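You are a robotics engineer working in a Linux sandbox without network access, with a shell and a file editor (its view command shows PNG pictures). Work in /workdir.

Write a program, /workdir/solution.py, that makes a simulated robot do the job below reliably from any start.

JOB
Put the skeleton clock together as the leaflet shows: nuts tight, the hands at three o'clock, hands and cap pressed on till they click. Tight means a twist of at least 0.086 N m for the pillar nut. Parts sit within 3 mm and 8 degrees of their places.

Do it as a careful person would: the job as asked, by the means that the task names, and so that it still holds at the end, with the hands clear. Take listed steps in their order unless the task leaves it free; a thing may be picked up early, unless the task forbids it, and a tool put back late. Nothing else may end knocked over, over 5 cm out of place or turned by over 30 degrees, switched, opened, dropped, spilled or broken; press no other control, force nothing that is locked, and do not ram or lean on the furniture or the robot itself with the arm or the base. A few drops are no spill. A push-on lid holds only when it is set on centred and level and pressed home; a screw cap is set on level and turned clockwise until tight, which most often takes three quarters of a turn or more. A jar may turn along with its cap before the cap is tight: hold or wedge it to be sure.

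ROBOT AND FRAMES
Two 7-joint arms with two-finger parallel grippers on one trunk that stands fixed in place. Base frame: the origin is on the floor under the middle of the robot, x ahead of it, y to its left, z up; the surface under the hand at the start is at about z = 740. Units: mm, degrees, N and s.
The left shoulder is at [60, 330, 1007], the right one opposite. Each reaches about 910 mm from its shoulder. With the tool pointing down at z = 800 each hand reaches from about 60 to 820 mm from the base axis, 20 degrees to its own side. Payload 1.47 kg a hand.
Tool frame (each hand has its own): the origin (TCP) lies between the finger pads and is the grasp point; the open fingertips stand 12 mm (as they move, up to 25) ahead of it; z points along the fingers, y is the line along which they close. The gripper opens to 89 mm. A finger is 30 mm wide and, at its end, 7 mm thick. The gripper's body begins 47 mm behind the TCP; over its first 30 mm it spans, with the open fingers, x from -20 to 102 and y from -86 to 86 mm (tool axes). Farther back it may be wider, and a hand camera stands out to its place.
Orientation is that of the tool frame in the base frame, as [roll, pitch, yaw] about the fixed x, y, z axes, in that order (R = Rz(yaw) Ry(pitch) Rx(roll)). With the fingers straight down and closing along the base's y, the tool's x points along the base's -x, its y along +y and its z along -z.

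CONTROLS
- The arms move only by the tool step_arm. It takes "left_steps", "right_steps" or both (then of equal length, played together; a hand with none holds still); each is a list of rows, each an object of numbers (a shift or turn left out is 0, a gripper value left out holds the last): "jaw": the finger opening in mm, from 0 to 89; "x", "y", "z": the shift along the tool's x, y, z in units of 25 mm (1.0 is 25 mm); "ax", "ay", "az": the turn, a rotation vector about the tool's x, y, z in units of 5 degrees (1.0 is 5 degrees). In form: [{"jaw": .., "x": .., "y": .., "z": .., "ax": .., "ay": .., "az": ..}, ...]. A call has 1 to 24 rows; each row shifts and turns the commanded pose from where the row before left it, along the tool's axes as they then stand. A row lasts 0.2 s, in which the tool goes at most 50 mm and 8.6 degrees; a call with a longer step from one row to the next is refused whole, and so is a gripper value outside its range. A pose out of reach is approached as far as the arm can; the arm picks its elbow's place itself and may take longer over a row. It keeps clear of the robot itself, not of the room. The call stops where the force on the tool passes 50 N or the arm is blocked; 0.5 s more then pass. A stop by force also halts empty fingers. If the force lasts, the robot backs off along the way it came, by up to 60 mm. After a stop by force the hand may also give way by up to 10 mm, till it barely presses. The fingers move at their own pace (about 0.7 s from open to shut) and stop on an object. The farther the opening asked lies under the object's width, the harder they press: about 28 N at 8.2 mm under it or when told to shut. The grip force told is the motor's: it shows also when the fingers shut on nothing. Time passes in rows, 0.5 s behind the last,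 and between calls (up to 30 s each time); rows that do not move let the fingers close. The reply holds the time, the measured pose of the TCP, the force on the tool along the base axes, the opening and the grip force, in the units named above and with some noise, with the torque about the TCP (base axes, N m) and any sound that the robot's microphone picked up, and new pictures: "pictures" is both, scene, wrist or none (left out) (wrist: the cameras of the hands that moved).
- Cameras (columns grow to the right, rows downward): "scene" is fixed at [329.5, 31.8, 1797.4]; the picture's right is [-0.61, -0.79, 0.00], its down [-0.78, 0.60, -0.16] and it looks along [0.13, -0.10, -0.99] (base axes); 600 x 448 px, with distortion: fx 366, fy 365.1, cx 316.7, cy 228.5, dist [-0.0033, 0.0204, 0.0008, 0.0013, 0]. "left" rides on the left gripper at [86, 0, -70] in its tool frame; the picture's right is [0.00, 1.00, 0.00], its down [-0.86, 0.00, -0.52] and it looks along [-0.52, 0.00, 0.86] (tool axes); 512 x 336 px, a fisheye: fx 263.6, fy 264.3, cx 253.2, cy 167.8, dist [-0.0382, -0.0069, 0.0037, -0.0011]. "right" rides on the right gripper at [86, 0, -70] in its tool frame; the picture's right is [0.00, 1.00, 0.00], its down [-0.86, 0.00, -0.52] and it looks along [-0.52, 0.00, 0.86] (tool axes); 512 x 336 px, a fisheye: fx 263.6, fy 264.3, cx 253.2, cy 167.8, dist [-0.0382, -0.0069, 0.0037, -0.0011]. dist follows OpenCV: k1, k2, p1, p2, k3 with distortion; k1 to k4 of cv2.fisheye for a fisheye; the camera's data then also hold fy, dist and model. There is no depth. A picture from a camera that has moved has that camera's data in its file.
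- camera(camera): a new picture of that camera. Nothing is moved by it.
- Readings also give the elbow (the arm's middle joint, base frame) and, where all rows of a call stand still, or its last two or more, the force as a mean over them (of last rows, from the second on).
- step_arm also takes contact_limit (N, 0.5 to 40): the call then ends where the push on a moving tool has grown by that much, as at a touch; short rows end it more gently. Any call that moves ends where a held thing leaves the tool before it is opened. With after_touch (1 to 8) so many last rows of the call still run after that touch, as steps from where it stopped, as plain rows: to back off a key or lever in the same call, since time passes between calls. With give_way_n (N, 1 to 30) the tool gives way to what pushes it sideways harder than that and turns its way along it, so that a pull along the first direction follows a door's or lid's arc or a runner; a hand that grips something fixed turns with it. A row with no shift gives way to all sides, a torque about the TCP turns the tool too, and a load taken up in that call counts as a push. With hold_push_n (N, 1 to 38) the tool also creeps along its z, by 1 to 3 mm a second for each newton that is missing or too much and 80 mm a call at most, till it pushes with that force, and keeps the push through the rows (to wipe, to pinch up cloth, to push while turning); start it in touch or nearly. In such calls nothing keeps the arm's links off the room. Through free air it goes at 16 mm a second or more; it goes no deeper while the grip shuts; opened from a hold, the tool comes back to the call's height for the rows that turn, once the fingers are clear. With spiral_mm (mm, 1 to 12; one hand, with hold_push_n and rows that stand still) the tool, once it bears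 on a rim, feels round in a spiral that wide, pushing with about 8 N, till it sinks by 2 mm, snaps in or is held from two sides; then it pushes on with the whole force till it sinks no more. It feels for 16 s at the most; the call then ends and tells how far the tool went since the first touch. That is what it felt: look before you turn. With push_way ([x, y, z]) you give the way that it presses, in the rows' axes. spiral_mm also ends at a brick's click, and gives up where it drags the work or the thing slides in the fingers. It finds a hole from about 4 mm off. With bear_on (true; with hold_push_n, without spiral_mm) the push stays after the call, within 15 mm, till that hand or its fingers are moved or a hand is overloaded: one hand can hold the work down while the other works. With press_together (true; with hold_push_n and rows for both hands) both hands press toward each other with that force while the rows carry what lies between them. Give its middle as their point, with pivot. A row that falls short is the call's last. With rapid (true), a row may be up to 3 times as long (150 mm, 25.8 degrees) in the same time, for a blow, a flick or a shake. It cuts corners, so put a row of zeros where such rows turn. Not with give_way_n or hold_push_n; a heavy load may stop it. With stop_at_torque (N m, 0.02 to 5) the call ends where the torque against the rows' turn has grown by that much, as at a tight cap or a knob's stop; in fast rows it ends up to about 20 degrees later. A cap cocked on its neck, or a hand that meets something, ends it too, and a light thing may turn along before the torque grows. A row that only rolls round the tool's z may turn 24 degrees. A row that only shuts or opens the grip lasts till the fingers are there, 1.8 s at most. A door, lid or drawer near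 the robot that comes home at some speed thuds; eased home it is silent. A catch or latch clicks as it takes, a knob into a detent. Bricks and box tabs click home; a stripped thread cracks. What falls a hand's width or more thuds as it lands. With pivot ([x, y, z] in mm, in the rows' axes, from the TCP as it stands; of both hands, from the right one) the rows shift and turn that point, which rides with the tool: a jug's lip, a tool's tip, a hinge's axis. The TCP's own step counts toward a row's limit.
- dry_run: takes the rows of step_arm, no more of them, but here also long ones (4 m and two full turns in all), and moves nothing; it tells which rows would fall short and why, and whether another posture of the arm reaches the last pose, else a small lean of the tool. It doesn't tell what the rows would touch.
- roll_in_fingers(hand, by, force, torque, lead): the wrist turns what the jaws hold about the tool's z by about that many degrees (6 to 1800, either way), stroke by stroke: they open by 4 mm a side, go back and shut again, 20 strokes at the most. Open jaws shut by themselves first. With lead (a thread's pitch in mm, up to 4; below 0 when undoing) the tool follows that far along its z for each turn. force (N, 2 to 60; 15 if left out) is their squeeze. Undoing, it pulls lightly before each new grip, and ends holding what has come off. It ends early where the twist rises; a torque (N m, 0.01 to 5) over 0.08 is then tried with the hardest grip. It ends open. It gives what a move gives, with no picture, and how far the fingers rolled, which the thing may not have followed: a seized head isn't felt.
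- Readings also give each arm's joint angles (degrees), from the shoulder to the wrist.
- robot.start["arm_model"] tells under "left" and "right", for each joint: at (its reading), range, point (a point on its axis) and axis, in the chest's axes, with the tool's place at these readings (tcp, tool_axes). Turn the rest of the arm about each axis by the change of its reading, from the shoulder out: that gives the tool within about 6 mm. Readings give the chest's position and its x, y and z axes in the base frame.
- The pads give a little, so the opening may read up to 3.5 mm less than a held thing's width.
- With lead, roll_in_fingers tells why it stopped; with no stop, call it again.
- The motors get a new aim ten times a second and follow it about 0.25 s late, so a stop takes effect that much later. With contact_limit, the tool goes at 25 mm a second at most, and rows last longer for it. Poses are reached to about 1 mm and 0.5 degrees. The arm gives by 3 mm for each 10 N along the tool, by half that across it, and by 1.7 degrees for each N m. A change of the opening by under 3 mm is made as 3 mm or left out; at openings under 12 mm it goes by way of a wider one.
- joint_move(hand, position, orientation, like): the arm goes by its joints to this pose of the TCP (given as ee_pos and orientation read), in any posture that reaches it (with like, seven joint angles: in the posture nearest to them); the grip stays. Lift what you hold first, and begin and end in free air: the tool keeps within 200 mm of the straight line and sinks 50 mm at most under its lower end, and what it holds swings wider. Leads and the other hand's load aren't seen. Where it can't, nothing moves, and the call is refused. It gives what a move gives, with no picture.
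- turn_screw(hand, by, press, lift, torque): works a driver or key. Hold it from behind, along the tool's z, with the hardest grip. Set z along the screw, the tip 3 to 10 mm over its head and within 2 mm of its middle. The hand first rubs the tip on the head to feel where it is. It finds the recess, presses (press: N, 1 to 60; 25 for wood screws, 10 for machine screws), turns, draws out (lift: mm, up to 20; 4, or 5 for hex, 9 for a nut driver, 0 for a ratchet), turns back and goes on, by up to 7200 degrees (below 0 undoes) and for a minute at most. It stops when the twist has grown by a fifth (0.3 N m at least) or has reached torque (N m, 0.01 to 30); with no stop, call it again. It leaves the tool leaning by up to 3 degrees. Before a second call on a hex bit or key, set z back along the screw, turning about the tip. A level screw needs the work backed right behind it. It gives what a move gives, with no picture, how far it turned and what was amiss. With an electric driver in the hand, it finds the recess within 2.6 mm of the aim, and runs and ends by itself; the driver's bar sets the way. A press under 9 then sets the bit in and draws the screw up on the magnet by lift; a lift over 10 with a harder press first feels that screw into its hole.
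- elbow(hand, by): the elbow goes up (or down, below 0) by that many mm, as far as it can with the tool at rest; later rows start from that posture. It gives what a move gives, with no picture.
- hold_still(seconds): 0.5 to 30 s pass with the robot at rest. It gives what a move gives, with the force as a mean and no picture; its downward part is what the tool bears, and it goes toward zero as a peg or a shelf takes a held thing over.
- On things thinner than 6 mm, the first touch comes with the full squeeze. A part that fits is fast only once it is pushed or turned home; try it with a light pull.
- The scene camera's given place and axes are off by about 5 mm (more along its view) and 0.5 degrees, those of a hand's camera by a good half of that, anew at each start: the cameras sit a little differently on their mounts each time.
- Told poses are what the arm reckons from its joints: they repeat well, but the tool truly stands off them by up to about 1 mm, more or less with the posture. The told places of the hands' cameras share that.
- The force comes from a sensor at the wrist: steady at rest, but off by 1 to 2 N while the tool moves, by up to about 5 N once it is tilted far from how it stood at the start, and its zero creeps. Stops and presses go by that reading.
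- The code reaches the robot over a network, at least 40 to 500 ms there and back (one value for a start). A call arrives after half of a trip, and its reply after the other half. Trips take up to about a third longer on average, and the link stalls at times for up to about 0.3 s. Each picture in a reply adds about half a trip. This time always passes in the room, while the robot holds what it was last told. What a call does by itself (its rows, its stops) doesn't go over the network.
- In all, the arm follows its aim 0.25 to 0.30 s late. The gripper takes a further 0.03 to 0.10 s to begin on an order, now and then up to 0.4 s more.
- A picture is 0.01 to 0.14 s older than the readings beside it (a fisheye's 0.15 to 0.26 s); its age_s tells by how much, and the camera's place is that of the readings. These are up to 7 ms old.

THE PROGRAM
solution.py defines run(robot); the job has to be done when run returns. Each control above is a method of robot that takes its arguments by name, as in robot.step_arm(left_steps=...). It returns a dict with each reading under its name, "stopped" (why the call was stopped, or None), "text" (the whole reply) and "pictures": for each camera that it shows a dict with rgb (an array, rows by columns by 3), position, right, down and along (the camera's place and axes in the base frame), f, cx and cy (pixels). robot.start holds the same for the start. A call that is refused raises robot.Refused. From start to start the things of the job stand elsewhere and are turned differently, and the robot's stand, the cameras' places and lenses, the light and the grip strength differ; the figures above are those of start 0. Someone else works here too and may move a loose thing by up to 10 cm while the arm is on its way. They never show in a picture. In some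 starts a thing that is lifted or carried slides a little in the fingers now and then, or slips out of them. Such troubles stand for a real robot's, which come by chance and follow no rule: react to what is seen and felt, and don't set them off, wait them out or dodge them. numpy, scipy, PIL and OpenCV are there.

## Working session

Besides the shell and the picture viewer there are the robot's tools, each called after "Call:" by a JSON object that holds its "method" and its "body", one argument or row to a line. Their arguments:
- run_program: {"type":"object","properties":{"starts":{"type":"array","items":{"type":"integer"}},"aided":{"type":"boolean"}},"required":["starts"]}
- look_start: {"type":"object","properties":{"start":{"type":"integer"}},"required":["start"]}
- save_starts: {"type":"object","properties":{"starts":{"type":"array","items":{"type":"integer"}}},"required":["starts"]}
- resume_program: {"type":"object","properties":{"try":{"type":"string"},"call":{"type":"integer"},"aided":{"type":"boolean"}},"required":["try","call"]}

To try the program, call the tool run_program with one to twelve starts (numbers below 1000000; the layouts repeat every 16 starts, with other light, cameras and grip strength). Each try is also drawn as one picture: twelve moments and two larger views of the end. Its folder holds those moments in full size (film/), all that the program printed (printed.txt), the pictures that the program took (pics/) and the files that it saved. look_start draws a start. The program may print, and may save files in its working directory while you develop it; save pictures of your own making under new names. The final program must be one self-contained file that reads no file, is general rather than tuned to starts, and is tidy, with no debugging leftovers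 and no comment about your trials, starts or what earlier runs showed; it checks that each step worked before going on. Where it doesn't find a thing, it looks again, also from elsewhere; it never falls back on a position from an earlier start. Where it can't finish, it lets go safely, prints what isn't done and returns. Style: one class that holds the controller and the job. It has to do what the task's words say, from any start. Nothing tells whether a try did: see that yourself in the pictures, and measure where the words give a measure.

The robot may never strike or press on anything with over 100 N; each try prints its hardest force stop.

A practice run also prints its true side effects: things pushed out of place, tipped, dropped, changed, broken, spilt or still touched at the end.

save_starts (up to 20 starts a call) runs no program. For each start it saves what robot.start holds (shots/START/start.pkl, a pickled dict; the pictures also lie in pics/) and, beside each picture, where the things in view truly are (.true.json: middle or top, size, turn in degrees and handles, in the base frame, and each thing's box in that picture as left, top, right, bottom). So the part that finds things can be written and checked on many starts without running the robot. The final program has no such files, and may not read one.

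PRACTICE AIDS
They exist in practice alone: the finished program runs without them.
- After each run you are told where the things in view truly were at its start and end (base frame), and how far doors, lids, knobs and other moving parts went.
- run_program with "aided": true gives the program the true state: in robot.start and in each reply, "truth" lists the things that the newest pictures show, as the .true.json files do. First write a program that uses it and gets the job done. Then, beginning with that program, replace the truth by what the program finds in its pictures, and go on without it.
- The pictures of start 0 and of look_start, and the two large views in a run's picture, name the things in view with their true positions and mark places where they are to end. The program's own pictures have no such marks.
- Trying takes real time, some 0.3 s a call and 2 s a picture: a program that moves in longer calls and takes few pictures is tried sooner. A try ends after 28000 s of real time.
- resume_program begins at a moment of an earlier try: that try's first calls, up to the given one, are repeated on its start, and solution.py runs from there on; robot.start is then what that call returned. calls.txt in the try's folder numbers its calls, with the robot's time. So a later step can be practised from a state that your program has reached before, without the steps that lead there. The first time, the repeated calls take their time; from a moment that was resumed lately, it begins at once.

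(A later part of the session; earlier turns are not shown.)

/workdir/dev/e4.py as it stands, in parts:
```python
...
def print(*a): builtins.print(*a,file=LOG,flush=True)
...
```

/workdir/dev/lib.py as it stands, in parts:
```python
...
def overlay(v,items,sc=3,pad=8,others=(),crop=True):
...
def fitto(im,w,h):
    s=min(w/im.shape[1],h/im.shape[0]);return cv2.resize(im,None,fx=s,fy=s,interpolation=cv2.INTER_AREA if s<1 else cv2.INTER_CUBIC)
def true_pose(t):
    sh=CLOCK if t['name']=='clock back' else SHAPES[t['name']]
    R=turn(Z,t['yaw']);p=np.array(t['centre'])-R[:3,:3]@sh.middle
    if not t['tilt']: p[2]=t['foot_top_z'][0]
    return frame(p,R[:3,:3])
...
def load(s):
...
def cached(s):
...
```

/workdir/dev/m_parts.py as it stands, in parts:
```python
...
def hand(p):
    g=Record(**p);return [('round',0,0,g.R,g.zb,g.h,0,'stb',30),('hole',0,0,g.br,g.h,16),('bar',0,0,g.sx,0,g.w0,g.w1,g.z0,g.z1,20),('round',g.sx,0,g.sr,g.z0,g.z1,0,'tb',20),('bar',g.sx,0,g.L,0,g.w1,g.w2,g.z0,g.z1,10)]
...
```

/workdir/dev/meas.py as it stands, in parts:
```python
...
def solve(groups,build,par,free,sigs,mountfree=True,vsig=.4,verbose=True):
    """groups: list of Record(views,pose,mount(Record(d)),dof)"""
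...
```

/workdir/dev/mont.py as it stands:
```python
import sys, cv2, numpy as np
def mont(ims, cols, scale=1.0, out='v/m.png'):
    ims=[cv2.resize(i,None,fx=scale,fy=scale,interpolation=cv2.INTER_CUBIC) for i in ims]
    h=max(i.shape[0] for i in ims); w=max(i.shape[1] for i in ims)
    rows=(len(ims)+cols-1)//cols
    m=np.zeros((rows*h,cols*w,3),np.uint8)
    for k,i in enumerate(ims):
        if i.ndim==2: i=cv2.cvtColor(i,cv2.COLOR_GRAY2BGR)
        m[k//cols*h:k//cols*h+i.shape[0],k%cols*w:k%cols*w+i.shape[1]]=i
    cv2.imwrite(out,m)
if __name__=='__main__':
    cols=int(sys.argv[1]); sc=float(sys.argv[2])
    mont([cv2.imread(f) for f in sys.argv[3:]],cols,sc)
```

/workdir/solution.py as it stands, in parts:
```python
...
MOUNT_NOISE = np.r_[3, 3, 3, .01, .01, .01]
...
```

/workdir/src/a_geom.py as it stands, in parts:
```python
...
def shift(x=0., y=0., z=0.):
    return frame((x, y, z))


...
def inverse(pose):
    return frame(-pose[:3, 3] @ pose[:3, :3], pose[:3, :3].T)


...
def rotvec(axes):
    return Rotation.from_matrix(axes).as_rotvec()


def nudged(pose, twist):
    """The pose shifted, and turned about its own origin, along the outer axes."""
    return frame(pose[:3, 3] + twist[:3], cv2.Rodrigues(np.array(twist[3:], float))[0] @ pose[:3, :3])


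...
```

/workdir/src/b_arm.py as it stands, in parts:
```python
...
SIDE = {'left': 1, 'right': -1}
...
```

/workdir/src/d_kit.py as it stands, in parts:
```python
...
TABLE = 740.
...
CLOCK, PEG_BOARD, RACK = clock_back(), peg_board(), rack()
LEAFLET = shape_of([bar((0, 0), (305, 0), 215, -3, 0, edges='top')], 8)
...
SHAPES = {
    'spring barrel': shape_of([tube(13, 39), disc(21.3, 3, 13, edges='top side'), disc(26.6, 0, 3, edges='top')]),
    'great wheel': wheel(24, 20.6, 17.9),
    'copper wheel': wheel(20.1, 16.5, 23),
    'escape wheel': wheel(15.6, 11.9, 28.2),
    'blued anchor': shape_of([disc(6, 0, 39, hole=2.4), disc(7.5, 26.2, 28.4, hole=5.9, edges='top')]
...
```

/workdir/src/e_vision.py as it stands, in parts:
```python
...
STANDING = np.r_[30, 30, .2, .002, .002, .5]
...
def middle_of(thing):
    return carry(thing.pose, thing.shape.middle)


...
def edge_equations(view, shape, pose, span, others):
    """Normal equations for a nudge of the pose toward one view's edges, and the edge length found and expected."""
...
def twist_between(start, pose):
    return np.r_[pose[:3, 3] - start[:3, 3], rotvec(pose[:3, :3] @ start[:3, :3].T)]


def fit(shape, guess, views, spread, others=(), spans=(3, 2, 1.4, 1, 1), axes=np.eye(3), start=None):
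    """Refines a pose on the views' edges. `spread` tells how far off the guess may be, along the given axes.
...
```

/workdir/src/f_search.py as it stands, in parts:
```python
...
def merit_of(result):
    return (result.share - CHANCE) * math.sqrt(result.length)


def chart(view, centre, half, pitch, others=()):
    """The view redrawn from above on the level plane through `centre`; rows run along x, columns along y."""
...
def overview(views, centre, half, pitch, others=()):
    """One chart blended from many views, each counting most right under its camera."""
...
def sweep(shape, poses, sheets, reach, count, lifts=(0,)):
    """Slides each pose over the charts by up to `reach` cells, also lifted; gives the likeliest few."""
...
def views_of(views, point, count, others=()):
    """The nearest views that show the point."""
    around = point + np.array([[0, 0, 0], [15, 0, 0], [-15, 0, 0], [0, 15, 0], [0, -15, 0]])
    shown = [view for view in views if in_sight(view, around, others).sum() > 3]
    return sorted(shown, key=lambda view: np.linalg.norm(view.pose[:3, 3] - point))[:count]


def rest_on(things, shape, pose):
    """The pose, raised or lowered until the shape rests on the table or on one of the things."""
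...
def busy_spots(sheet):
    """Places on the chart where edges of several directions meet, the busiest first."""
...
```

View /workdir/v/m.png

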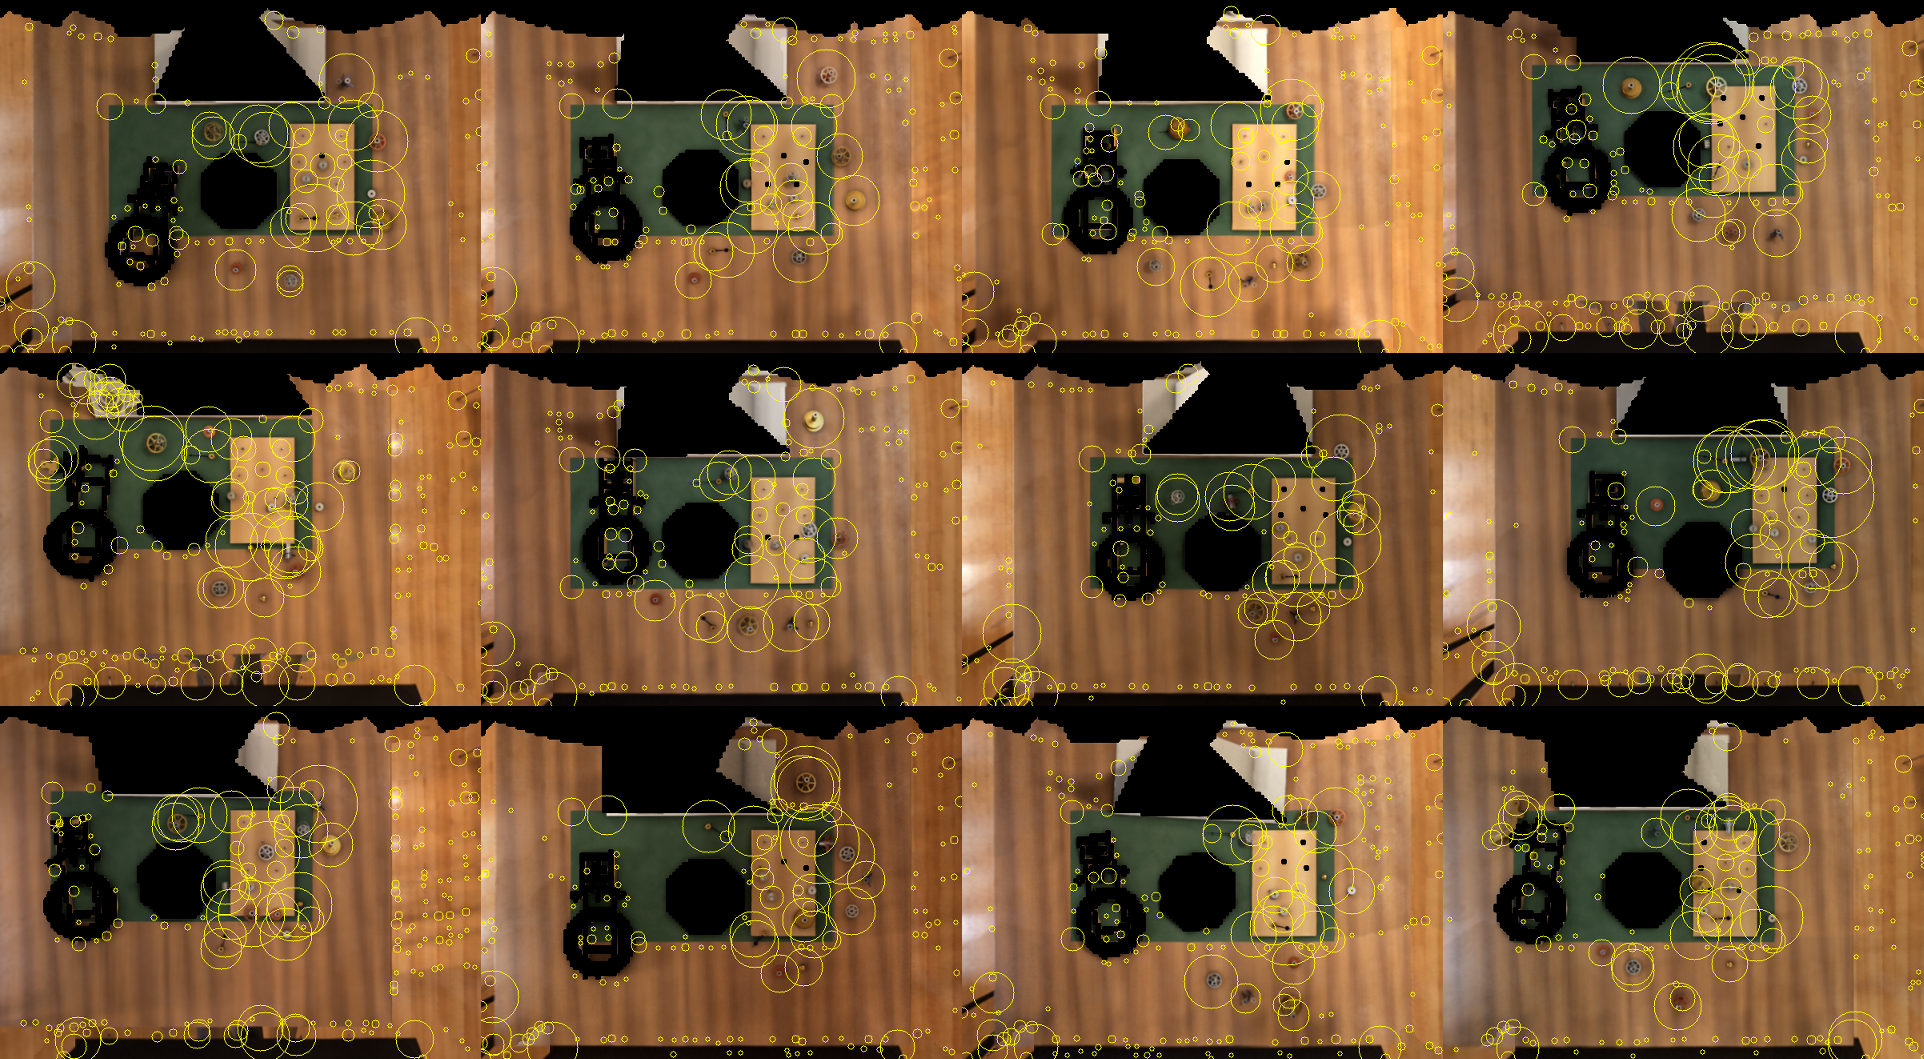

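```bash
cd /workdir && cat >> src/f_search.py <<'E'


def attitudes(name, tipped):
    """The ways in which a small part may stand, or else lie, each centred on the middle of its bore."""
    shape = SHAPES[name]
    headings = np.linspace(0, 360, int(np.clip(1.5 * shape.extent, 16, 60)), endpoint=False)
    if not tipped:
        ways = [(yaw, 0, 0) for yaw in (headings if name in KEYED else [0])]
    elif name in HANDS:
        ways = [(yaw, tilt, spin - HANDS[name]) for yaw in headings for tilt in (30, 60, 90, 120, 180) for spin in (90, -90)]
    else:
        tilts = (14, 28, 43, 57, 73, 90, 107, 123, 137, 155, 180)
        ways = [(yaw, tilt, spin) for yaw in headings[::1 + (name in KEYED)] for tilt in tilts
                for spin in (range(0, 360, 45) if name in KEYED else [0])]
    poses = np.tile(np.eye(4), (len(ways), 1, 1))
    poses[:, :3, :3] = Rotation.from_euler('ZYZ', ways, degrees=True).as_matrix()
    poses[:, :3, 3] = -poses[:, :3, 2] * shape.middle[2]
    return poses


def identify(names, spot, views, others, tipped, tries=3):
    """Fits of the named parts near the spot, standing or else tipped, the best first."""
    views, fits = views_of(views, spot, 4, others), []
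    if not views:
        return fits
    sheets = [chart(view, spot, (100, 100), 1.25, others) for view in views]
    ground = rest_on(others, SHAPES['centre cap'], shift(*spot))[2, 3]
    guesses = []
    for name in names:
        shape, poses = SHAPES[name], attitudes(name, tipped)
        poses[:, :2, 3] += spot[:2]
        poses[:, 2, 3] = ground - (poses[:, 2, :3] @ shape.cloud.T).min(1)
        lifts = (0, 4, 8) if ground == TABLE else (0, -4, -8)
        guesses += [(guess, name) for guess in sweep(shape, poses, sheets, (15, 15), tries if tipped else 1, lifts)]
    for guess, name in sorted(guesses, key=lambda pair: -pair[0].score)[:tries]:
        pose = guess.pose if tipped else rest_on(others, SHAPES[name], guess.pose)
        fits.append(fit(SHAPES[name], pose, views, TIPPED if tipped else STANDING, others))
        fits[-1].name, fits[-1].shape, fits[-1].score = name, SHAPES[name], guess.score
    return sorted(fits, key=merit_of, reverse=True)
E
cat >> src/d_kit.py <<'E'
HANDS = {'hour hand': 0, 'minute hand': 90}          # where each points at three o'clock
KEYED = ('blued anchor', 'front plate', 'enamel dial', *HANDS)
E
sed -i 's/^STANDING = .*/&\nTIPPED = np.r_[10, 10, 5, .3, .3, .3]/' src/e_vision.py
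cat > dev/s3.py <<'E'
from lib import *
C=np.array([620.,0,754]);H=(440,600)
SM=[n for n in SHAPES if n not in('enamel dial','front plate')]
BS={'clock back':CLOCK,'board':PEG_BOARD,'rack':RACK,'leaflet':LEAFLET,**SHAPES}
def setup(s):
    A,L=cached(s);O=[Record(name=n,shape=BS[n],pose=p) for n,p in pickle.load(open(f'/tmp/b{s}.pkl','rb'))];return A,[t for t in L if t['name'] in SM],O
def match(r,L):
    t=min(L,key=lambda t:np.linalg.norm(middle_of(r)-t['centre'])+3*(t['name']!=r.name));d=np.linalg.norm(middle_of(r)-t['centre']);return t,d
if __name__=='__main__':
  for s in [int(a) for a in sys.argv[1:]]:
    A,L,O=setup(s);V=[v for v in A if v.tag=='survey'];t0=time.time();sh=overview(V,np.array([620.,0,750]),H,2,O);S,b=busy_spots(sh);R=[]
    for p,k in zip(S,b):
        if k<.06 or p[0]<260 or abs(p[1])>520: continue
        R+=identify(SM,p,V,[o for o in O if o.name not in('enamel dial','front plate')],False)
    R.sort(key=merit_of,reverse=True);K=[]
    for r in R:
        if not any(np.linalg.norm(middle_of(r)-middle_of(k))<8 and k.name==r.name for k in K): K.append(r)
    good=[];bad=[]
    for r in K:
        t,d=match(r,L)
        if t['name']==r.name and d<3: good.append(f"{r.name[:4]}{r.name.split()[1][0]} {r.share:.2f}/{merit_of(r):.0f}");t['ok']=1
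        elif len(bad)<7: bad.append(f"{r.name[:4]}{r.name.split()[1][0]}@{t['name'][:4] if d<25 else '-'} {r.share:.2f}/{merit_of(r):.0f}")
    print(s,f'{time.time()-t0:.0f}s',', '.join(good));print('    BAD',', '.join(bad));print('    MISS',[(t['name'],t['tilt']) for t in L if 'ok' not in t])
E
export OMP_NUM_THREADS=1 OPENBLAS_NUM_THREADS=1; (python3 dev/s3.py 0 1 4 5 6 7 > /tmp/o1 2>&1 & python3 dev/s3.py 8 9 10 12 13 15 > /tmp/o2 2>&1; wait); cat /tmp/o1 /tmp/o2
```

```text
0 10s coppw 0.66/12, hourh 0.70/9, pilln 0.79/9, sprib 0.57/9, pilln 0.75/8, pilln 0.66/7, escaw 0.56/7, greaw 0.50/7, smalw 0.55/6, minuh 0.48/5, centc 0.52/3
    BAD bluea@blue 0.59/6, greaw@spri 0.42/4, minuh@hour 0.45/4, centc@smal 0.51/3, minuh@- 0.42/2, hourw@hour 0.37/2, hourh@minu 0.38/2
    MISS [('blued anchor', 0), ('hour wheel', 27)]
1 9s hourh 0.71/10, hourw 0.62/10, greaw 0.56/9, escaw 0.54/8, bluea 0.55/6, sprib 0.47/6, smalw 0.56/6, pilln 0.58/6, coppw 0.48/5, minuh 0.49/5, pilln 0.54/5, centc 0.48/2
    BAD smalw@hour 0.47/4, hourh@minu 0.46/4, bluea@copp 0.44/3, minuh@- 0.44/3, minuh@- 0.46/3, greaw@spri 0.39/3, minuh@hour 0.42/3
    MISS [('pillar nut', 27)]
4 11s hourw 0.53/7, greaw 0.45/5, pilln 0.50/4, hourh 0.47/4, escaw 0.41/3, bluea 0.43/3, smalw 0.43/3, coppw 0.38/3, pilln 0.42/3, centc 0.39/1, pilln 0.37/1
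    BAD minuh@- 0.44/3, coppw@grea 0.36/2, minuh@- 0.44/2, minuh@- 0.42/2, minuh@- 0.35/1, minuh@- 0.43/1, minuh@- 0.35/1
    MISS [('spring barrel', 13), ('minute hand', 0)]
5 13s minuh 0.58/8, greaw 0.51/7, bluea 0.57/7, hourw 0.51/6, hourh 0.52/5, sprib 0.46/5, escaw 0.48/5, pilln 0.52/4, smalw 0.47/4, pilln 0.47/4, centc 0.52/3, coppw 0.38/3
    BAD hourh@minu 0.51/5, minuh@hour 0.41/3, smalw@hour 0.43/3, minuh@- 0.52/3, minuh@- 0.39/2, minuh@- 0.38/2, centc@- 0.44/2
    MISS [('pillar nut', 90)]
6 16s greaw 0.60/10, hourw 0.56/8, minuh 0.54/7, pilln 0.54/5, smalw 0.52/5, pilln 0.53/4, coppw 0.43/4, centc 0.52/3, pilln 0.43/3, sprib 0.36/2, escaw 0.37/2
    BAD hourh@minu 0.47/4, minuh@- 0.45/4, minuh@- 0.45/4, sprib@grea 0.38/3, smalw@hour 0.41/3, centc@- 0.47/2, minuh@- 0.43/2
    MISS [('blued anchor', 73), ('hour hand', 90)]
7 10s greaw 0.51/7, minuh 0.55/7, hourw 0.49/6, escaw 0.48/6, smalw 0.52/5, hourh 0.52/5, coppw 0.43/4, sprib 0.45/4, pilln 0.50/3, pilln 0.47/3, centc 0.44/2
    BAD bluea@blue 0.47/4, hourh@minu 0.45/4, centc@- 0.43/2, greaw@spri 0.37/2, minuh@- 0.37/2, hourw@smal 0.35/2, minuh@- 0.44/2
    MISS [('blued anchor', 0), ('pillar nut', 44)]
8 9s greaw 0.52/8, escaw 0.54/7, minuh 0.55/7, hourh 0.63/7, bluea 0.52/6, hourw 0.48/6, centc 0.60/4, sprib 0.42/4, pilln 0.49/4, pilln 0.43/3, smalw 0.40/2
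    BAD pilln@pill 0.57/6, hourh@minu 0.50/5, minuh@- 0.51/3, minuh@- 0.45/3, sprib@grea 0.38/3, smalw@hour 0.42/3, minuh@- 0.49/2
    MISS [('copper wheel', 56), ('pillar nut', 0)]
9 9s coppw 0.68/13, hourw 0.68/12, hourh 0.75/11, escaw 0.64/11, greaw 0.57/10, minuh 0.62/9, pilln 0.75/9, sprib 0.52/8, pilln 0.71/7, smalw 0.61/7, pilln 0.65/7, centc 0.54/3
    BAD hourh@minu 0.52/6, minuh@- 0.56/5, minuh@- 0.54/5, minuh@hour 0.46/5, bluea@copp 0.49/5, greaw@spri 0.42/4, centc@hour 0.57/4
    MISS [('blued anchor', 90)]
10 12s hourh 0.70/10, greaw 0.57/10, hourw 0.57/9, coppw 0.56/8, minuh 0.59/8, smalw 0.64/8, sprib 0.48/7, pilln 0.62/7, pilln 0.61/6, escaw 0.48/5, bluea 0.51/5, centc 0.44/2
    BAD hourh@minu 0.56/6, minuh@hour 0.48/5, minuh@- 0.46/4, centc@- 0.52/3, centc@hour 0.51/3, sprib@grea 0.38/3, bluea@copp 0.43/3
    MISS [('pillar nut', 90)]
12 9s escaw 0.62/10, sprib 0.54/9, greaw 0.55/8, pilln 0.66/8, pilln 0.65/7, pilln 0.71/7, hourw 0.53/7, bluea 0.59/7, smalw 0.53/5, centc 0.62/5
    BAD minuh@minu 0.60/8, greaw@spri 0.41/4, hourh@minu 0.46/4, coppw@grea 0.41/3, centc@- 0.45/2, centc@smal 0.45/2, minuh@- 0.42/2
    MISS [('copper wheel', 56), ('hour hand', 0), ('minute hand', 0)]
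13 8s minuh 0.68/10, hourw 0.53/7, coppw 0.48/6, hourh 0.55/6, smalw 0.56/6, sprib 0.50/6, escaw 0.47/5, pilln 0.52/5, pilln 0.52/4, centc 0.54/4, pilln 0.47/3, bluea 0.42/3
    BAD hourh@minu 0.56/6, smalw@hour 0.42/3, centc@- 0.48/3, minuh@- 0.38/2, pilln@hour 0.40/2, escaw@copp 0.36/2, minuh@- 0.36/2
    MISS [('great wheel', 44)]
15 10s minuh 0.66/10, sprib 0.51/8, coppw 0.49/6, hourh 0.52/6, pilln 0.56/5, bluea 0.52/5, hourw 0.45/5, smalw 0.46/4, greaw 0.40/4, centc 0.48/3, pilln 0.41/2, pilln 0.40/2
    BAD hourh@minu 0.54/6, greaw@spri 0.39/4, coppw@grea 0.39/3, centc@- 0.49/3, minuh@- 0.40/3, minuh@- 0.50/2, minuh@- 0.42/2
    MISS [('escape wheel', 86)]
```

```bash
cd /workdir && cat > dev/s4.py <<'E'
from s3 import *
ims=[]
for s,name in((4,'great wheel'),(4,'copper wheel'),(4,'pillar nut'),(4,'centre cap'),(6,'spring barrel'),(6,'escape wheel'),(0,'blued anchor'),(7,'blued anchor'),(12,'minute hand'),(12,'hour hand')):
    A,L,O=setup(s);V=[v for v in A if v.tag=='survey'];t=[t for t in L if t['name']==name][0];p=true_pose(t);W=views_of(V,np.array(t['centre']),4,O)
    r=fit(SHAPES[name],p,W,STANDING,O);one=[fit(SHAPES[name],p,[w],STANDING,O) for w in W]
    print(s,name,t['size'],f'{r.share:.2f}',(r.pose-p)[:3,3],[(w.hand[0],round(o.share,2),(o.pose-r.pose)[:2,3].round(1).tolist(),int(np.linalg.norm(w.pose[:3,3]-p[:3,3]))) for w,o in zip(W,one)])
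    ims+=[fitto(overlay(w,[(SHAPES[name],r.pose)],5,others=O),225,200) for w in W]+[np.zeros((5,5,3),np.uint8)]*(4-len(W))
mont(ims,8)
E
export OMP_NUM_THREADS=1 OPENBLAS_NUM_THREADS=1; python3 dev/s4.py | sed 's/np.float64//g'
```

```text
4 great wheel [49.0, 49.0, 39.0] 0.45 [ 0.58 -0.08  0.04] [('r', (0.6), [0.3, -0.2], 274), ('r', (0.52), [-0.3, 0.9], 287), ('r', (0.57), [-2.5, -0.7], 304), ('r', (0.5), [2.0, -1.7], 346)]
4 copper wheel [41.0, 41.0, 39.0] 0.38 [-0.34  0.34  0.31] [('r', (0.67), [0.3, -1.5], 265), ('r', (0.65), [1.6, 0.8], 288), ('r', (0.7), [-0.9, 1.4], 290), ('r', (0.63), [-0.5, 2.2], 310)]
4 pillar nut [20.0, 20.0, 11.0] 0.40 [-0.12  0.53  0.23] [('r', (0.45), [-0.6, 0.7], 264), ('r', (0.82), [1.6, -1.4], 270), ('r', (0.72), [-2.3, 0.0], 294), ('r', (0.77), [-0.3, 1.6], 342)]
4 centre cap [14.0, 14.0, 13.0] 0.42 [-0.27  1.21  0.04] [('r', (0.65), [0.7, -0.5], 272), ('r', (0.62), [-2.0, -0.5], 305), ('r', (0.62), [2.8, -2.4], 309), ('r', (0.73), [-0.4, 0.3], 321)]
6 spring barrel [54.0, 54.0, 39.0] 0.36 [0.26 0.27 0.33] [('r', (0.6), [-0.1, -2.6], 269), ('r', (0.6), [-1.4, 1.2], 273), ('r', (0.61), [1.7, 0.1], 286), ('r', (0.63), [-0.8, 2.1], 288)]
6 escape wheel [32.0, 32.0, 39.0] 0.35 [ 0.21 -0.42  0.15] [('r', (0.58), [-0.2, 2.1], 257), ('r', (0.6), [1.1, -0.5], 269), ('r', (0.57), [-1.9, -0.4], 274), ('r', (0.64), [-2.0, 2.2], 333)]
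0 blued anchor [21.0, 33.0, 39.0] 0.59 [1.76 2.61 0.08] [('r', (0.68), [0.6, -0.8], 276), ('r', (0.65), [-0.6, 0.0], 281), ('r', (0.7), [1.2, 0.2], 322), ('r', (0.54), [-0.7, -0.1], 326)]
7 blued anchor [21.0, 33.0, 39.0] 0.40 [-0.11  2.81  0.12] [('r', (0.25), [1.3, -3.1], 275), ('r', (0.59), [-2.4, -0.1], 311), ('r', (0.56), [0.9, -0.4], 311), ('r', (0.59), [-1.3, 1.1], 325)]
12 minute hand [13.0, 81.0, 9.0] 0.56 [ 1.71 -2.02  0.1 ] [('r', (0.53), [0.3, 0.2], 268), ('r', (0.35), [-1.7, 2.2], 279), ('l', (0.64), [-0.6, -0.8], 286), ('r', (0.77), [0.0, 1.2], 345)]
12 hour hand [55.0, 13.0, 9.0] 0.63 [ 1.15 -0.42  0.07] [('r', (0.76), [0.1, -0.6], 260), ('r', (0.73), [0.5, -0.4], 263), ('r', (0.71), [-0.4, 0.3], 268), ('r', (0.74), [-0.2, 1.4], 270)]
```

View /workdir/v/m.png

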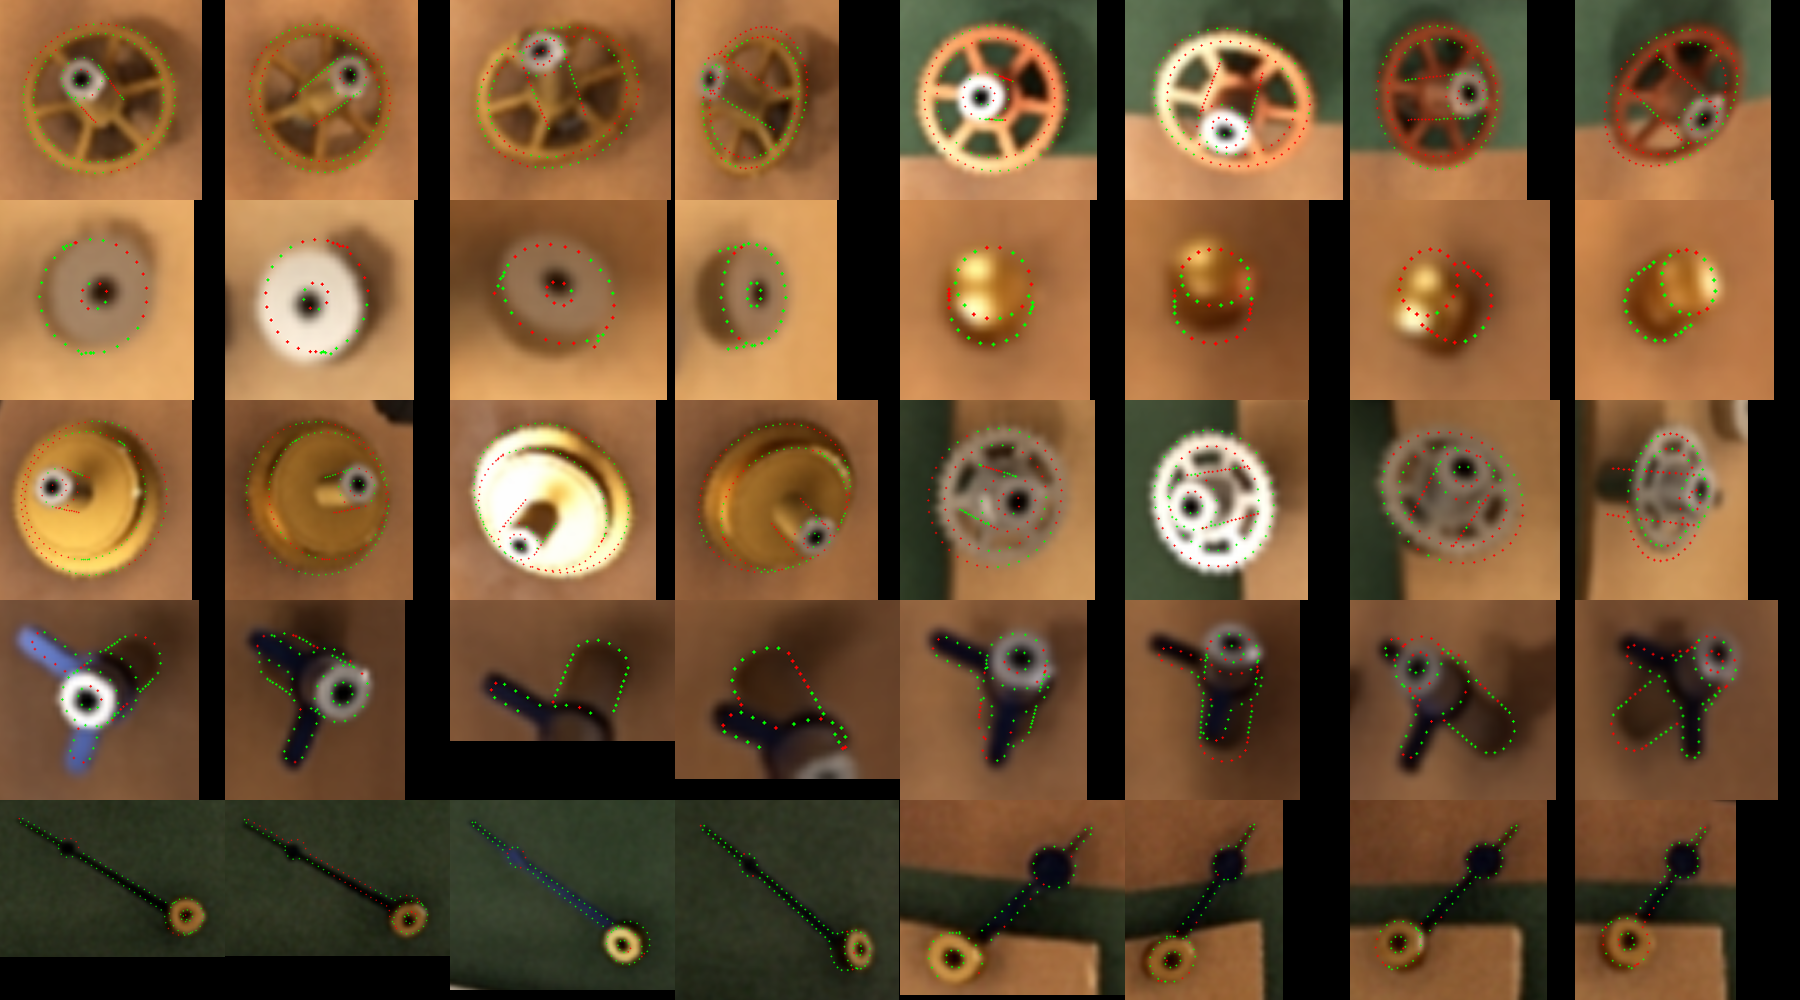

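```bash
cd /workdir && cat > dev/s5.py <<'E'
from s3 import *
def bundle(things,views,mount,spans=(3,2,2,1.4,1,1)):
    n=len(things);poses=[t.pose for t in things]
    prior=np.diag(1/np.r_[np.tile(STANDING,n),MOUNT_NOISE]**2)
    for span in spans:
        M=prior.copy();b=-prior@np.r_[np.concatenate([twist_between(t.pose,p) for t,p in zip(things,poses)]),twist_between(np.eye(4),mount)];F=Ln=0
        for view in views:
            view.pose=view.told@mount
            for i,(t,pose) in enumerate(zip(things,poses)):
                if np.linalg.norm(pose[:3,3]-view.pose[:3,3])>360: continue
                lever=np.cross(pose[:3,3]-view.pose[:3,3],np.eye(3))
                ride=np.block([[np.eye(3),lever],[np.zeros((3,3)),np.eye(3)]])@np.kron(np.eye(2),view.told[:3,:3])
                J=np.zeros((6,6*n+6));J[:,6*i:6*i+6]=np.eye(6);J[:,-6:]=-ride
                m,v,f,l=edge_equations(view,t.shape,pose,span,());M+=J.T@m@J;b+=J.T@v;F+=f;Ln+=l
        c=np.linalg.solve(M,b);poses=[nudged(p,c[6*i:6*i+6]) for i,p in enumerate(poses)];mount=nudged(mount,c[-6:])
    return mount,F/Ln,np.sqrt(np.diag(np.linalg.inv(M))[-6:])
ms=lambda m:f'{m[:3,3].round(1)} {np.degrees(rotvec(m[:3,:3])).round(2)}'
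for s in (0,4,6,7,9,15):
    A,L,O=setup(s)
    for h in SIDE:
        Vc=[v for v in A if v.hand==h and v.tag=='clock'];Vs=[v for v in A if v.hand==h and v.tag=='survey'];m=inverse(Vc[0].told)@Vc[0].pose
        ck=[o for o in O if o.shape is CLOCK];T=[Record(shape=SHAPES[t['name']],pose=true_pose(t)) for t in L if not t['tilt']]+ck
        a,sa,da=bundle(ck,Vc,m);b,sb,db=bundle(T,Vs,m);c,sc,dc=bundle(T,Vs+Vc,m)
        print(s,h,len(Vc),'clock',ms(a),f'{sa:.2f}',da[:3].round(2),'\n      survey',ms(b),f'{sb:.2f}','  both',ms(c),f'{sc:.2f}',[round(v.p['age_s'],2) for v in Vs[:3]])
E
export OMP_NUM_THREADS=1 OPENBLAS_NUM_THREADS=1; python3 dev/s5.py | sed 's/np.float64//g'
```

```text
0 left 6 clock [-1.9 -0.7 -3.5] [-0.59  0.01 -0.27] 0.56 [0.47 0.27 0.19] 
      survey [-0.   4.4 -1. ] [ 0.03  0.14 -0.06] 0.57   both [-1.2 -0.5 -2.8] [-0.48 -0.19 -0.03] 0.58 [0.21, 0.19, 0.19]
0 right 6 clock [-0.  -4.3 -1.7] [-0.39 -0.03  0.1 ] 0.60 [0.45 0.26 0.19] 
      survey [ 0.8 -0.1  0.2] [-0.26 -0.13  0.17] 0.65   both [ 0.5 -3.6 -0.5] [-0.17 -0.12  0.18] 0.63 [0.23, 0.24, 0.23]
4 left 6 clock [-3.   0.6 -8.4] [-0.31  0.41 -0.59] 0.59 [0.49 0.28 0.19] 
      survey [ 0.   5.1 -5.1] [0.33 0.55 0.25] 0.50   both [-1.7  0.4 -7.7] [-0.3   0.04 -0.02] 0.54 [0.18, 0.15, 0.16]
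4 right 6 clock [ 1.2 -2.  -3.5] [-0.08 -0.09 -0.18] 0.57 [0.46 0.27 0.19] 
      survey [ 1.6  1.6 -0. ] [ 0.22 -0.4   0.24] 0.54   both [ 2.5 -1.9 -1. ] [ 0.05 -0.34  0.23] 0.52 [0.24, 0.23, 0.24]
6 left 6 clock [ 0.5  1.5 -5.2] [-0.48  0.54 -0.48] 0.59 [0.48 0.27 0.19] 
      survey [ 0.2  6.8 -4. ] [-0.17  0.19 -0.18] 0.53   both [ 2.   1.8 -4.5] [-0.39  0.18 -0.13] 0.58 [0.19, 0.17, 0.18]
6 right 3 clock [-1.  -0.2  1.7] [-0.44  0.27 -0.41] 0.57 [0.52 0.36 0.23] 
      survey [0.1 1.9 4.1] [-0.54 -0.07  0.15] 0.59   both [ 0.3 -0.8  3.5] [-0.5  -0.05  0.14] 0.57 [0.22, 0.22, 0.21]
7 left 6 clock [ 3.  -0.5 -3.8] [-0.31  0.06  0.14] 0.60 [0.48 0.27 0.19] 
      survey [-0.2  2.5 -1.9] [ 0.06 -0.11  0.21] 0.59   both [ 2.9 -0.9 -2.4] [-0.31  0.01  0.24] 0.60 [0.17, 0.17, 0.16]
7 right 6 clock [ 2.1 -3.1 -3.5] [-0.31  0.4  -0.5 ] 0.56 [0.47 0.27 0.19] 
      survey [ 0.1  1.3 -1. ] [-0.26 -0.02 -0.05] 0.56   both [ 3.7 -3.4 -1.8] [-0.31  0.06 -0.05] 0.56 [0.2, 0.2, 0.21]
9 left 6 clock [ 0.1  1.4 -0.7] [-0.53  0.17 -0.05] 0.54 [0.46 0.27 0.19] 
      survey [-0.4  7.3  2. ] [-0.52  0.46 -0.07] 0.60   both [ 0.3  1.5 -0. ] [-0.46  0.12  0.02] 0.58 [0.19, 0.18, 0.19]
9 right 6 clock [ 2.1  0.  -0.3] [-0.29  0.33 -0.13] 0.57 [0.46 0.27 0.19] 
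      survey [-0.6  2.8  1.5] [ 0.21  0.35 -0.09] 0.64   both [2.1 1.  1.1] [-0.04  0.34 -0.08] 0.61 [0.2, 0.17, 0.17]
15 left 6 clock [ 0.5  1.1 -5.6] [-0.4   0.14  0.23] 0.50 [0.49 0.29 0.19] 
      survey [ 0.2  2.3 -4.7] [ 0.16 -0.23  0.62] 0.53   both [ 1.6  1.6 -4.7] [-0.26 -0.17  0.62] 0.52 [0.21, 0.2, 0.18]
15 right 3 clock [-2.4 -1.4  4.1] [-0.12  0.34 -0.  ] 0.63 [0.49 0.34 0.23] 
      survey [0.5 0.1 7.1] [ 0.12 -0.06  0.05] 0.56   both [-1.4 -1.3  6.4] [-0.04  0.17  0.04] 0.57 [0.23, 0.23, 0.23]
```

```bash
cd /workdir && cat > dev/s6.py <<'E'
from s3 import *
from s5b import *
for s in [int(a) for a in sys.argv[1:]]:
    A,L,O=setup(s)
    for h in SIDE:
        Vc=[v for v in A if v.hand==h and v.tag=='clock'];Vs=[v for v in A if v.hand==h and v.tag=='survey'];Vk=[v for v in A if v.hand==h and v.tag.startswith('close')];m=inverse(Vc[0].told)@Vc[0].pose
        ck=[o for o in O if o.shape is CLOCK];T=[Record(shape=SHAPES[t['name']],pose=true_pose(t)) for t in L if not t['tilt']]+ck
        sp=STANDING*[1,1,30,1,1,1]
        a,sa,da,pa=bundle(ck,Vc,m,sp);c,sc,dc,pc=bundle(T,Vs+Vc+Vk,a,sp)
        dz=np.array([p[2,3]-t.pose[2,3] for p,t in zip(pc,T)]);dz=dz[np.abs(dz)>1e-6]
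        print(s,h[0],len(Vc),'clock',ms(a),f'{sa:.2f} z{pa[0][2,3]:.1f}',' all',ms(c),f'{sc:.2f} zclock {pc[-1][2,3]:.1f} parts {np.median(dz[:-1]):.1f} sd {dz[:-1].std():.1f}')
E
sed -n '/^def bundle/,/^ms=/p' dev/s5.py | sed 's/mount,spans=/mount,STANDING,spans=/; s/\[-6:\])$/[-6:]),poses/; s/spans=(3,2,2,1.4,1,1)/spans=(3,3,2,2,2,1.4,1,1)/' | sed '1i from lib import *' > dev/s5b.py
export OMP_NUM_THREADS=1 OPENBLAS_NUM_THREADS=1; (python3 dev/s6.py 0 1 4 5 6 7 > /tmp/o1 2>&1 & python3 dev/s6.py 8 9 10 12 13 15 > /tmp/o2 2>&1; wait); cat /tmp/o1 /tmp/o2
```

```text
Traceback (most recent call last):
  File "/workdir/dev/s6.py", line 9, in <module>
    a,sa,da,pa=bundle(ck,Vc,m,sp);c,sc,dc,pc=bundle(T,Vs+Vc+Vk,a,sp)
               ~~~~~~^^^^^^^^^^^^
  File "/workdir/dev/s5b.py", line 6, in bundle
    M=prior.copy();b=-prior@np.r_[np.concatenate([twist_between(t.pose,p) for t,p in zip(things,poses)]),twist_between(np.eye(4),mount)];F=Ln=0
                                                                                                         ~~~~~~~~~~~~~^^^^^^^^^^^^^^^^^
  File "/workdir/src/e_vision.py", line 95, in twist_between
    return np.r_[pose[:3, 3] - start[:3, 3], rotvec(pose[:3, :3] @ start[:3, :3].T)]
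                 ~~~~^^^^^^^
TypeError: tuple indices must be integers or slices, not tuple
Traceback (most recent call last):
  File "/workdir/dev/s6.py", line 9, in <module>
    a,sa,da,pa=bundle(ck,Vc,m,sp);c,sc,dc,pc=bundle(T,Vs+Vc+Vk,a,sp)
               ~~~~~~^^^^^^^^^^^^
  File "/workdir/dev/s5b.py", line 6, in bundle
    M=prior.copy();b=-prior@np.r_[np.concatenate([twist_between(t.pose,p) for t,p in zip(things,poses)]),twist_between(np.eye(4),mount)];F=Ln=0
                                                                                                         ~~~~~~~~~~~~~^^^^^^^^^^^^^^^^^
  File "/workdir/src/e_vision.py", line 95, in twist_between
    return np.r_[pose[:3, 3] - start[:3, 3], rotvec(pose[:3, :3] @ start[:3, :3].T)]
                 ~~~~^^^^^^^
TypeError: tuple indices must be integers or slices, not tuple
```

```bash
cd /workdir && sed -i 's/def bundle(things,views,mount,.*$/def bundle(things,views,mount,STANDING,spans=(3,3,2,2,2,1.4,1,1)):/; s/^    return mount.*/    return mount,F\/Ln,np.sqrt(np.diag(np.linalg.inv(M))[-6:]),poses/' dev/s5b.py && grep -n "def bundle" dev/s5b.py; sed -i 's/^from s5b import \*/from s5b import bundle,ms/' dev/s6.py
export OMP_NUM_THREADS=1 OPENBLAS_NUM_THREADS=1; sed -i 's/m=inverse(Vc\[0\].told)@Vc\[0\].pose/m0=inverse(Vc[0].told)@Vc[0].pose/; s/bundle(ck,Vc,m,sp)/bundle(ck,Vc,m0,sp)/' dev/s6.py; cat dev/s5b.py | head -8;  (python3 dev/s6.py 0 1 4 5 6 7 > /tmp/o1 2>&1 & python3 dev/s6.py 8 9 10 12 13 15 > /tmp/o2 2>&1; wait); cat /tmp/o1 /tmp/o2
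```

```text
2:def bundle(things,views,mount,STANDING,spans=(3,3,2,2,2,1.4,1,1)):
from lib import *
def bundle(things,views,mount,STANDING,spans=(3,3,2,2,2,1.4,1,1)):
    n=len(things);poses=[t.pose for t in things]
    prior=np.diag(1/np.r_[np.tile(STANDING,n),MOUNT_NOISE]**2)
    for span in spans:
        M=prior.copy();b=-prior@np.r_[np.concatenate([twist_between(t.pose,p) for t,p in zip(things,poses)]),twist_between(np.eye(4),mount)];F=Ln=0
        for view in views:
            view.pose=view.told@mount
Traceback (most recent call last):
  File "/workdir/dev/s6.py", line 9, in <module>
    a,sa,da,pa=bundle(ck,Vc,m0,sp);c,sc,dc,pc=bundle(T,Vs+Vc+Vk,a,sp)
               ~~~~~~^^^^^^^^^^^^^
  File "/workdir/dev/s5b.py", line 6, in bundle
    M=prior.copy();b=-prior@np.r_[np.concatenate([twist_between(t.pose,p) for t,p in zip(things,poses)]),twist_between(np.eye(4),mount)];F=Ln=0
                                                                                                         ~~~~~~~~~~~~~^^^^^^^^^^^^^^^^^
  File "/workdir/src/e_vision.py", line 95, in twist_between
    return np.r_[pose[:3, 3] - start[:3, 3], rotvec(pose[:3, :3] @ start[:3, :3].T)]
                 ~~~~^^^^^^^
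TypeError: tuple indices must be integers or slices, not tuple
Traceback (most recent call last):
  File "/workdir/dev/s6.py", line 9, in <module>
    a,sa,da,pa=bundle(ck,Vc,m0,sp);c,sc,dc,pc=bundle(T,Vs+Vc+Vk,a,sp)
               ~~~~~~^^^^^^^^^^^^^
  File "/workdir/dev/s5b.py", line 6, in bundle
    M=prior.copy();b=-prior@np.r_[np.concatenate([twist_between(t.pose,p) for t,p in zip(things,poses)]),twist_between(np.eye(4),mount)];F=Ln=0
                                                                                                         ~~~~~~~~~~~~~^^^^^^^^^^^^^^^^^
  File "/workdir/src/e_vision.py", line 95, in twist_between
    return np.r_[pose[:3, 3] - start[:3, 3], rotvec(pose[:3, :3] @ start[:3, :3].T)]
                 ~~~~^^^^^^^
TypeError: tuple indices must be integers or slices, not tuple
```

```bash
cd /workdir && sed -i 's/mount=nudged(mount,c\[-6:\]),poses/mount=nudged(mount,c[-6:])/' dev/s5b.py; export OMP_NUM_THREADS=1 OPENBLAS_NUM_THREADS=1;  (python3 dev/s6.py 0 1 4 5 6 7 > /tmp/o1 2>&1 & python3 dev/s6.py 8 9 10 12 13 15 > /tmp/o2 2>&1; wait); cat /tmp/o1 /tmp/o2
```

```text
0 l 6 clock [-1.9 -1.3 -2.7] [-0.62  0.02 -0.28] 0.57 z739.3  all [-1.1 -1.1 -2. ] [-0.52 -0.2   0.02] 0.59 zclock 738.8 parts -1.0 sd 0.5
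0 r 6 clock [-0.1 -4.4 -1.5] [-0.4  -0.01  0.09] 0.60 z740.2  all [ 0.4 -4.5  0.4] [-0.21 -0.09  0.18] 0.57 zclock 738.3 parts -0.6 sd 1.0
1 l 6 clock [ 0.8 -2.2 -2.4] [-0.54  0.58 -0.11] 0.58 z740.1  all [ 1.2 -2.5 -1.2] [-0.5   0.4   0.35] 0.56 zclock 739.1 parts 0.1 sd 0.7
1 r 6 clock [-1.5  1.9 -1.4] [-0.68 -0.03  0.26] 0.59 z738.7  all [-1.1  2.8  0.2] [-0.4  -0.07  0.1 ] 0.55 zclock 737.4 parts -1.1 sd 0.5
4 l 6 clock [-3.1 -0.4 -7.2] [-0.34  0.42 -0.63] 0.60 z738.9  all [-1.2 -0.7 -5.2] [-0.28 -0.11  0.11] 0.48 zclock 737.7 parts -1.4 sd 1.7
4 r 6 clock [ 1.2 -2.1 -3.3] [-0.08 -0.09 -0.18] 0.57 z740.4  all [ 2.3 -1.7 -1.1] [ 0.09 -0.3   0.24] 0.53 zclock 738.7 parts 0.4 sd 0.7
5 l 5 clock [-4.5 -0.9 -2.2] [-0.56  0.04 -0.18] 0.63 z739.9  all [-3.8 -2.3 -1. ] [-0.77 -0.16  0.15] 0.57 zclock 739.2 parts -0.2 sd 1.0
5 r 3 clock [-1.8  4.2  1. ] [-0.12  0.28 -0.55] 0.62 z739.0  all [-0.3  4.3  2.5] [-0.01 -0.12  0.16] 0.59 zclock 737.7 parts -0.9 sd 0.8
6 l 6 clock [ 0.6  0.9 -4.2] [-0.5   0.5  -0.44] 0.59 z738.8  all [ 1.7  1.2 -3.5] [-0.41  0.16  0.04] 0.55 zclock 738.4 parts -0.9 sd 1.6
6 r 3 clock [-1.  -0.   1.4] [-0.44  0.27 -0.4 ] 0.57 z740.4  all [-0.2 -0.5  3.4] [-0.44  0.07  0.15] 0.55 zclock 738.6 parts 0.1 sd 0.7
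7 l 6 clock [ 2.9 -1.7 -2.2] [-0.34  0.07  0.08] 0.63 z738.4  all [ 3.3 -1.5 -0.6] [-0.24 -0.1   0.31] 0.57 zclock 737.5 parts -1.6 sd 0.6
7 r 6 clock [ 2.2 -3.3 -3.1] [-0.31  0.39 -0.5 ] 0.56 z740.0  all [ 3.3 -3.1 -1.5] [-0.18  0.13 -0.06] 0.54 zclock 738.7 parts 0.0 sd 0.8
8 l 6 clock [-0.  -1.2  0.2] [-0.27  0.23 -0.33] 0.58 z739.2  all [ 0.4 -0.7  0.4] [-0.17  0.11 -0.02] 0.60 zclock 739.1 parts -0.9 sd 0.7
8 r 6 clock [-2.4 -1.   4.4] [-0.51  0.59 -0.48] 0.48 z738.6  all [-0.9 -0.2  5.4] [-0.29  0.22  0.  ] 0.51 zclock 737.6 parts -0.7 sd 1.0
9 l 6 clock [ 0.1  1.1 -0.3] [-0.56  0.18 -0.03] 0.54 z739.4  all [0.4 1.2 0.3] [-0.48  0.1   0.04] 0.57 zclock 738.8 parts -0.5 sd 0.6
9 r 6 clock [ 2.1 -0.5  0.5] [-0.3   0.33 -0.14] 0.58 z738.9  all [1.9 0.9 1.7] [ 0.01  0.39 -0.09] 0.59 zclock 738.1 parts -0.4 sd 0.3
10 l 6 clock [-1.  -2.8 -7.3] [-0.37  0.59 -0.04] 0.56 z739.4  all [ 0.2 -1.4 -7.3] [-0.16  0.3   0.08] 0.56 zclock 739.9 parts 0.4 sd 1.4
10 r 3 clock [-0.6  0.2 -7. ] [-0.59 -0.14 -0.17] 0.65 z740.1  all [-0.3  0.9 -5.5] [-0.44 -0.18 -0.02] 0.59 zclock 739.4 parts 0.4 sd 0.4
12 l 6 clock [-0.1  1.1  5. ] [-0.44  0.25 -0.16] 0.59 z740.3  all [-0.3  0.4  6.6] [-0.47  0.21  0.09] 0.55 zclock 739.0 parts -0.4 sd 0.5
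12 r 6 clock [ 1.1 -3.7  1.6] [-0.31 -0.17  0.27] 0.55 z740.0  all [ 1.1 -2.5  1.9] [-0.09 -0.11 -0.03] 0.58 zclock 739.8 parts 0.6 sd 0.6
13 l 6 clock [-0.   2.   0.3] [-0.16  0.38 -0.09] 0.54 z739.8  all [1.2 1.8 1. ] [-0.15  0.04  0.33] 0.55 zclock 739.4 parts 0.2 sd 0.7
13 r 6 clock [-2.5 -2.1  2.2] [-0.52  0.48 -0.59] 0.58 z739.3  all [-0.5 -1.1  3.9] [-0.25  0.02  0.01] 0.54 zclock 738.3 parts -0.5 sd 0.6
15 l 6 clock [ 0.5  0.6 -4.8] [-0.42  0.13  0.26] 0.51 z739.3  all [ 1.7  1.4 -4. ] [-0.24 -0.19  0.64] 0.52 zclock 738.8 parts -0.6 sd 0.6
15 r 3 clock [-2.4 -1.1  3.6] [-0.12  0.35 -0.01] 0.63 z740.9  all [-1.7 -0.8  5.5] [-0.05  0.24  0.03] 0.55 zclock 739.8 parts 1.8 sd 1.1
```

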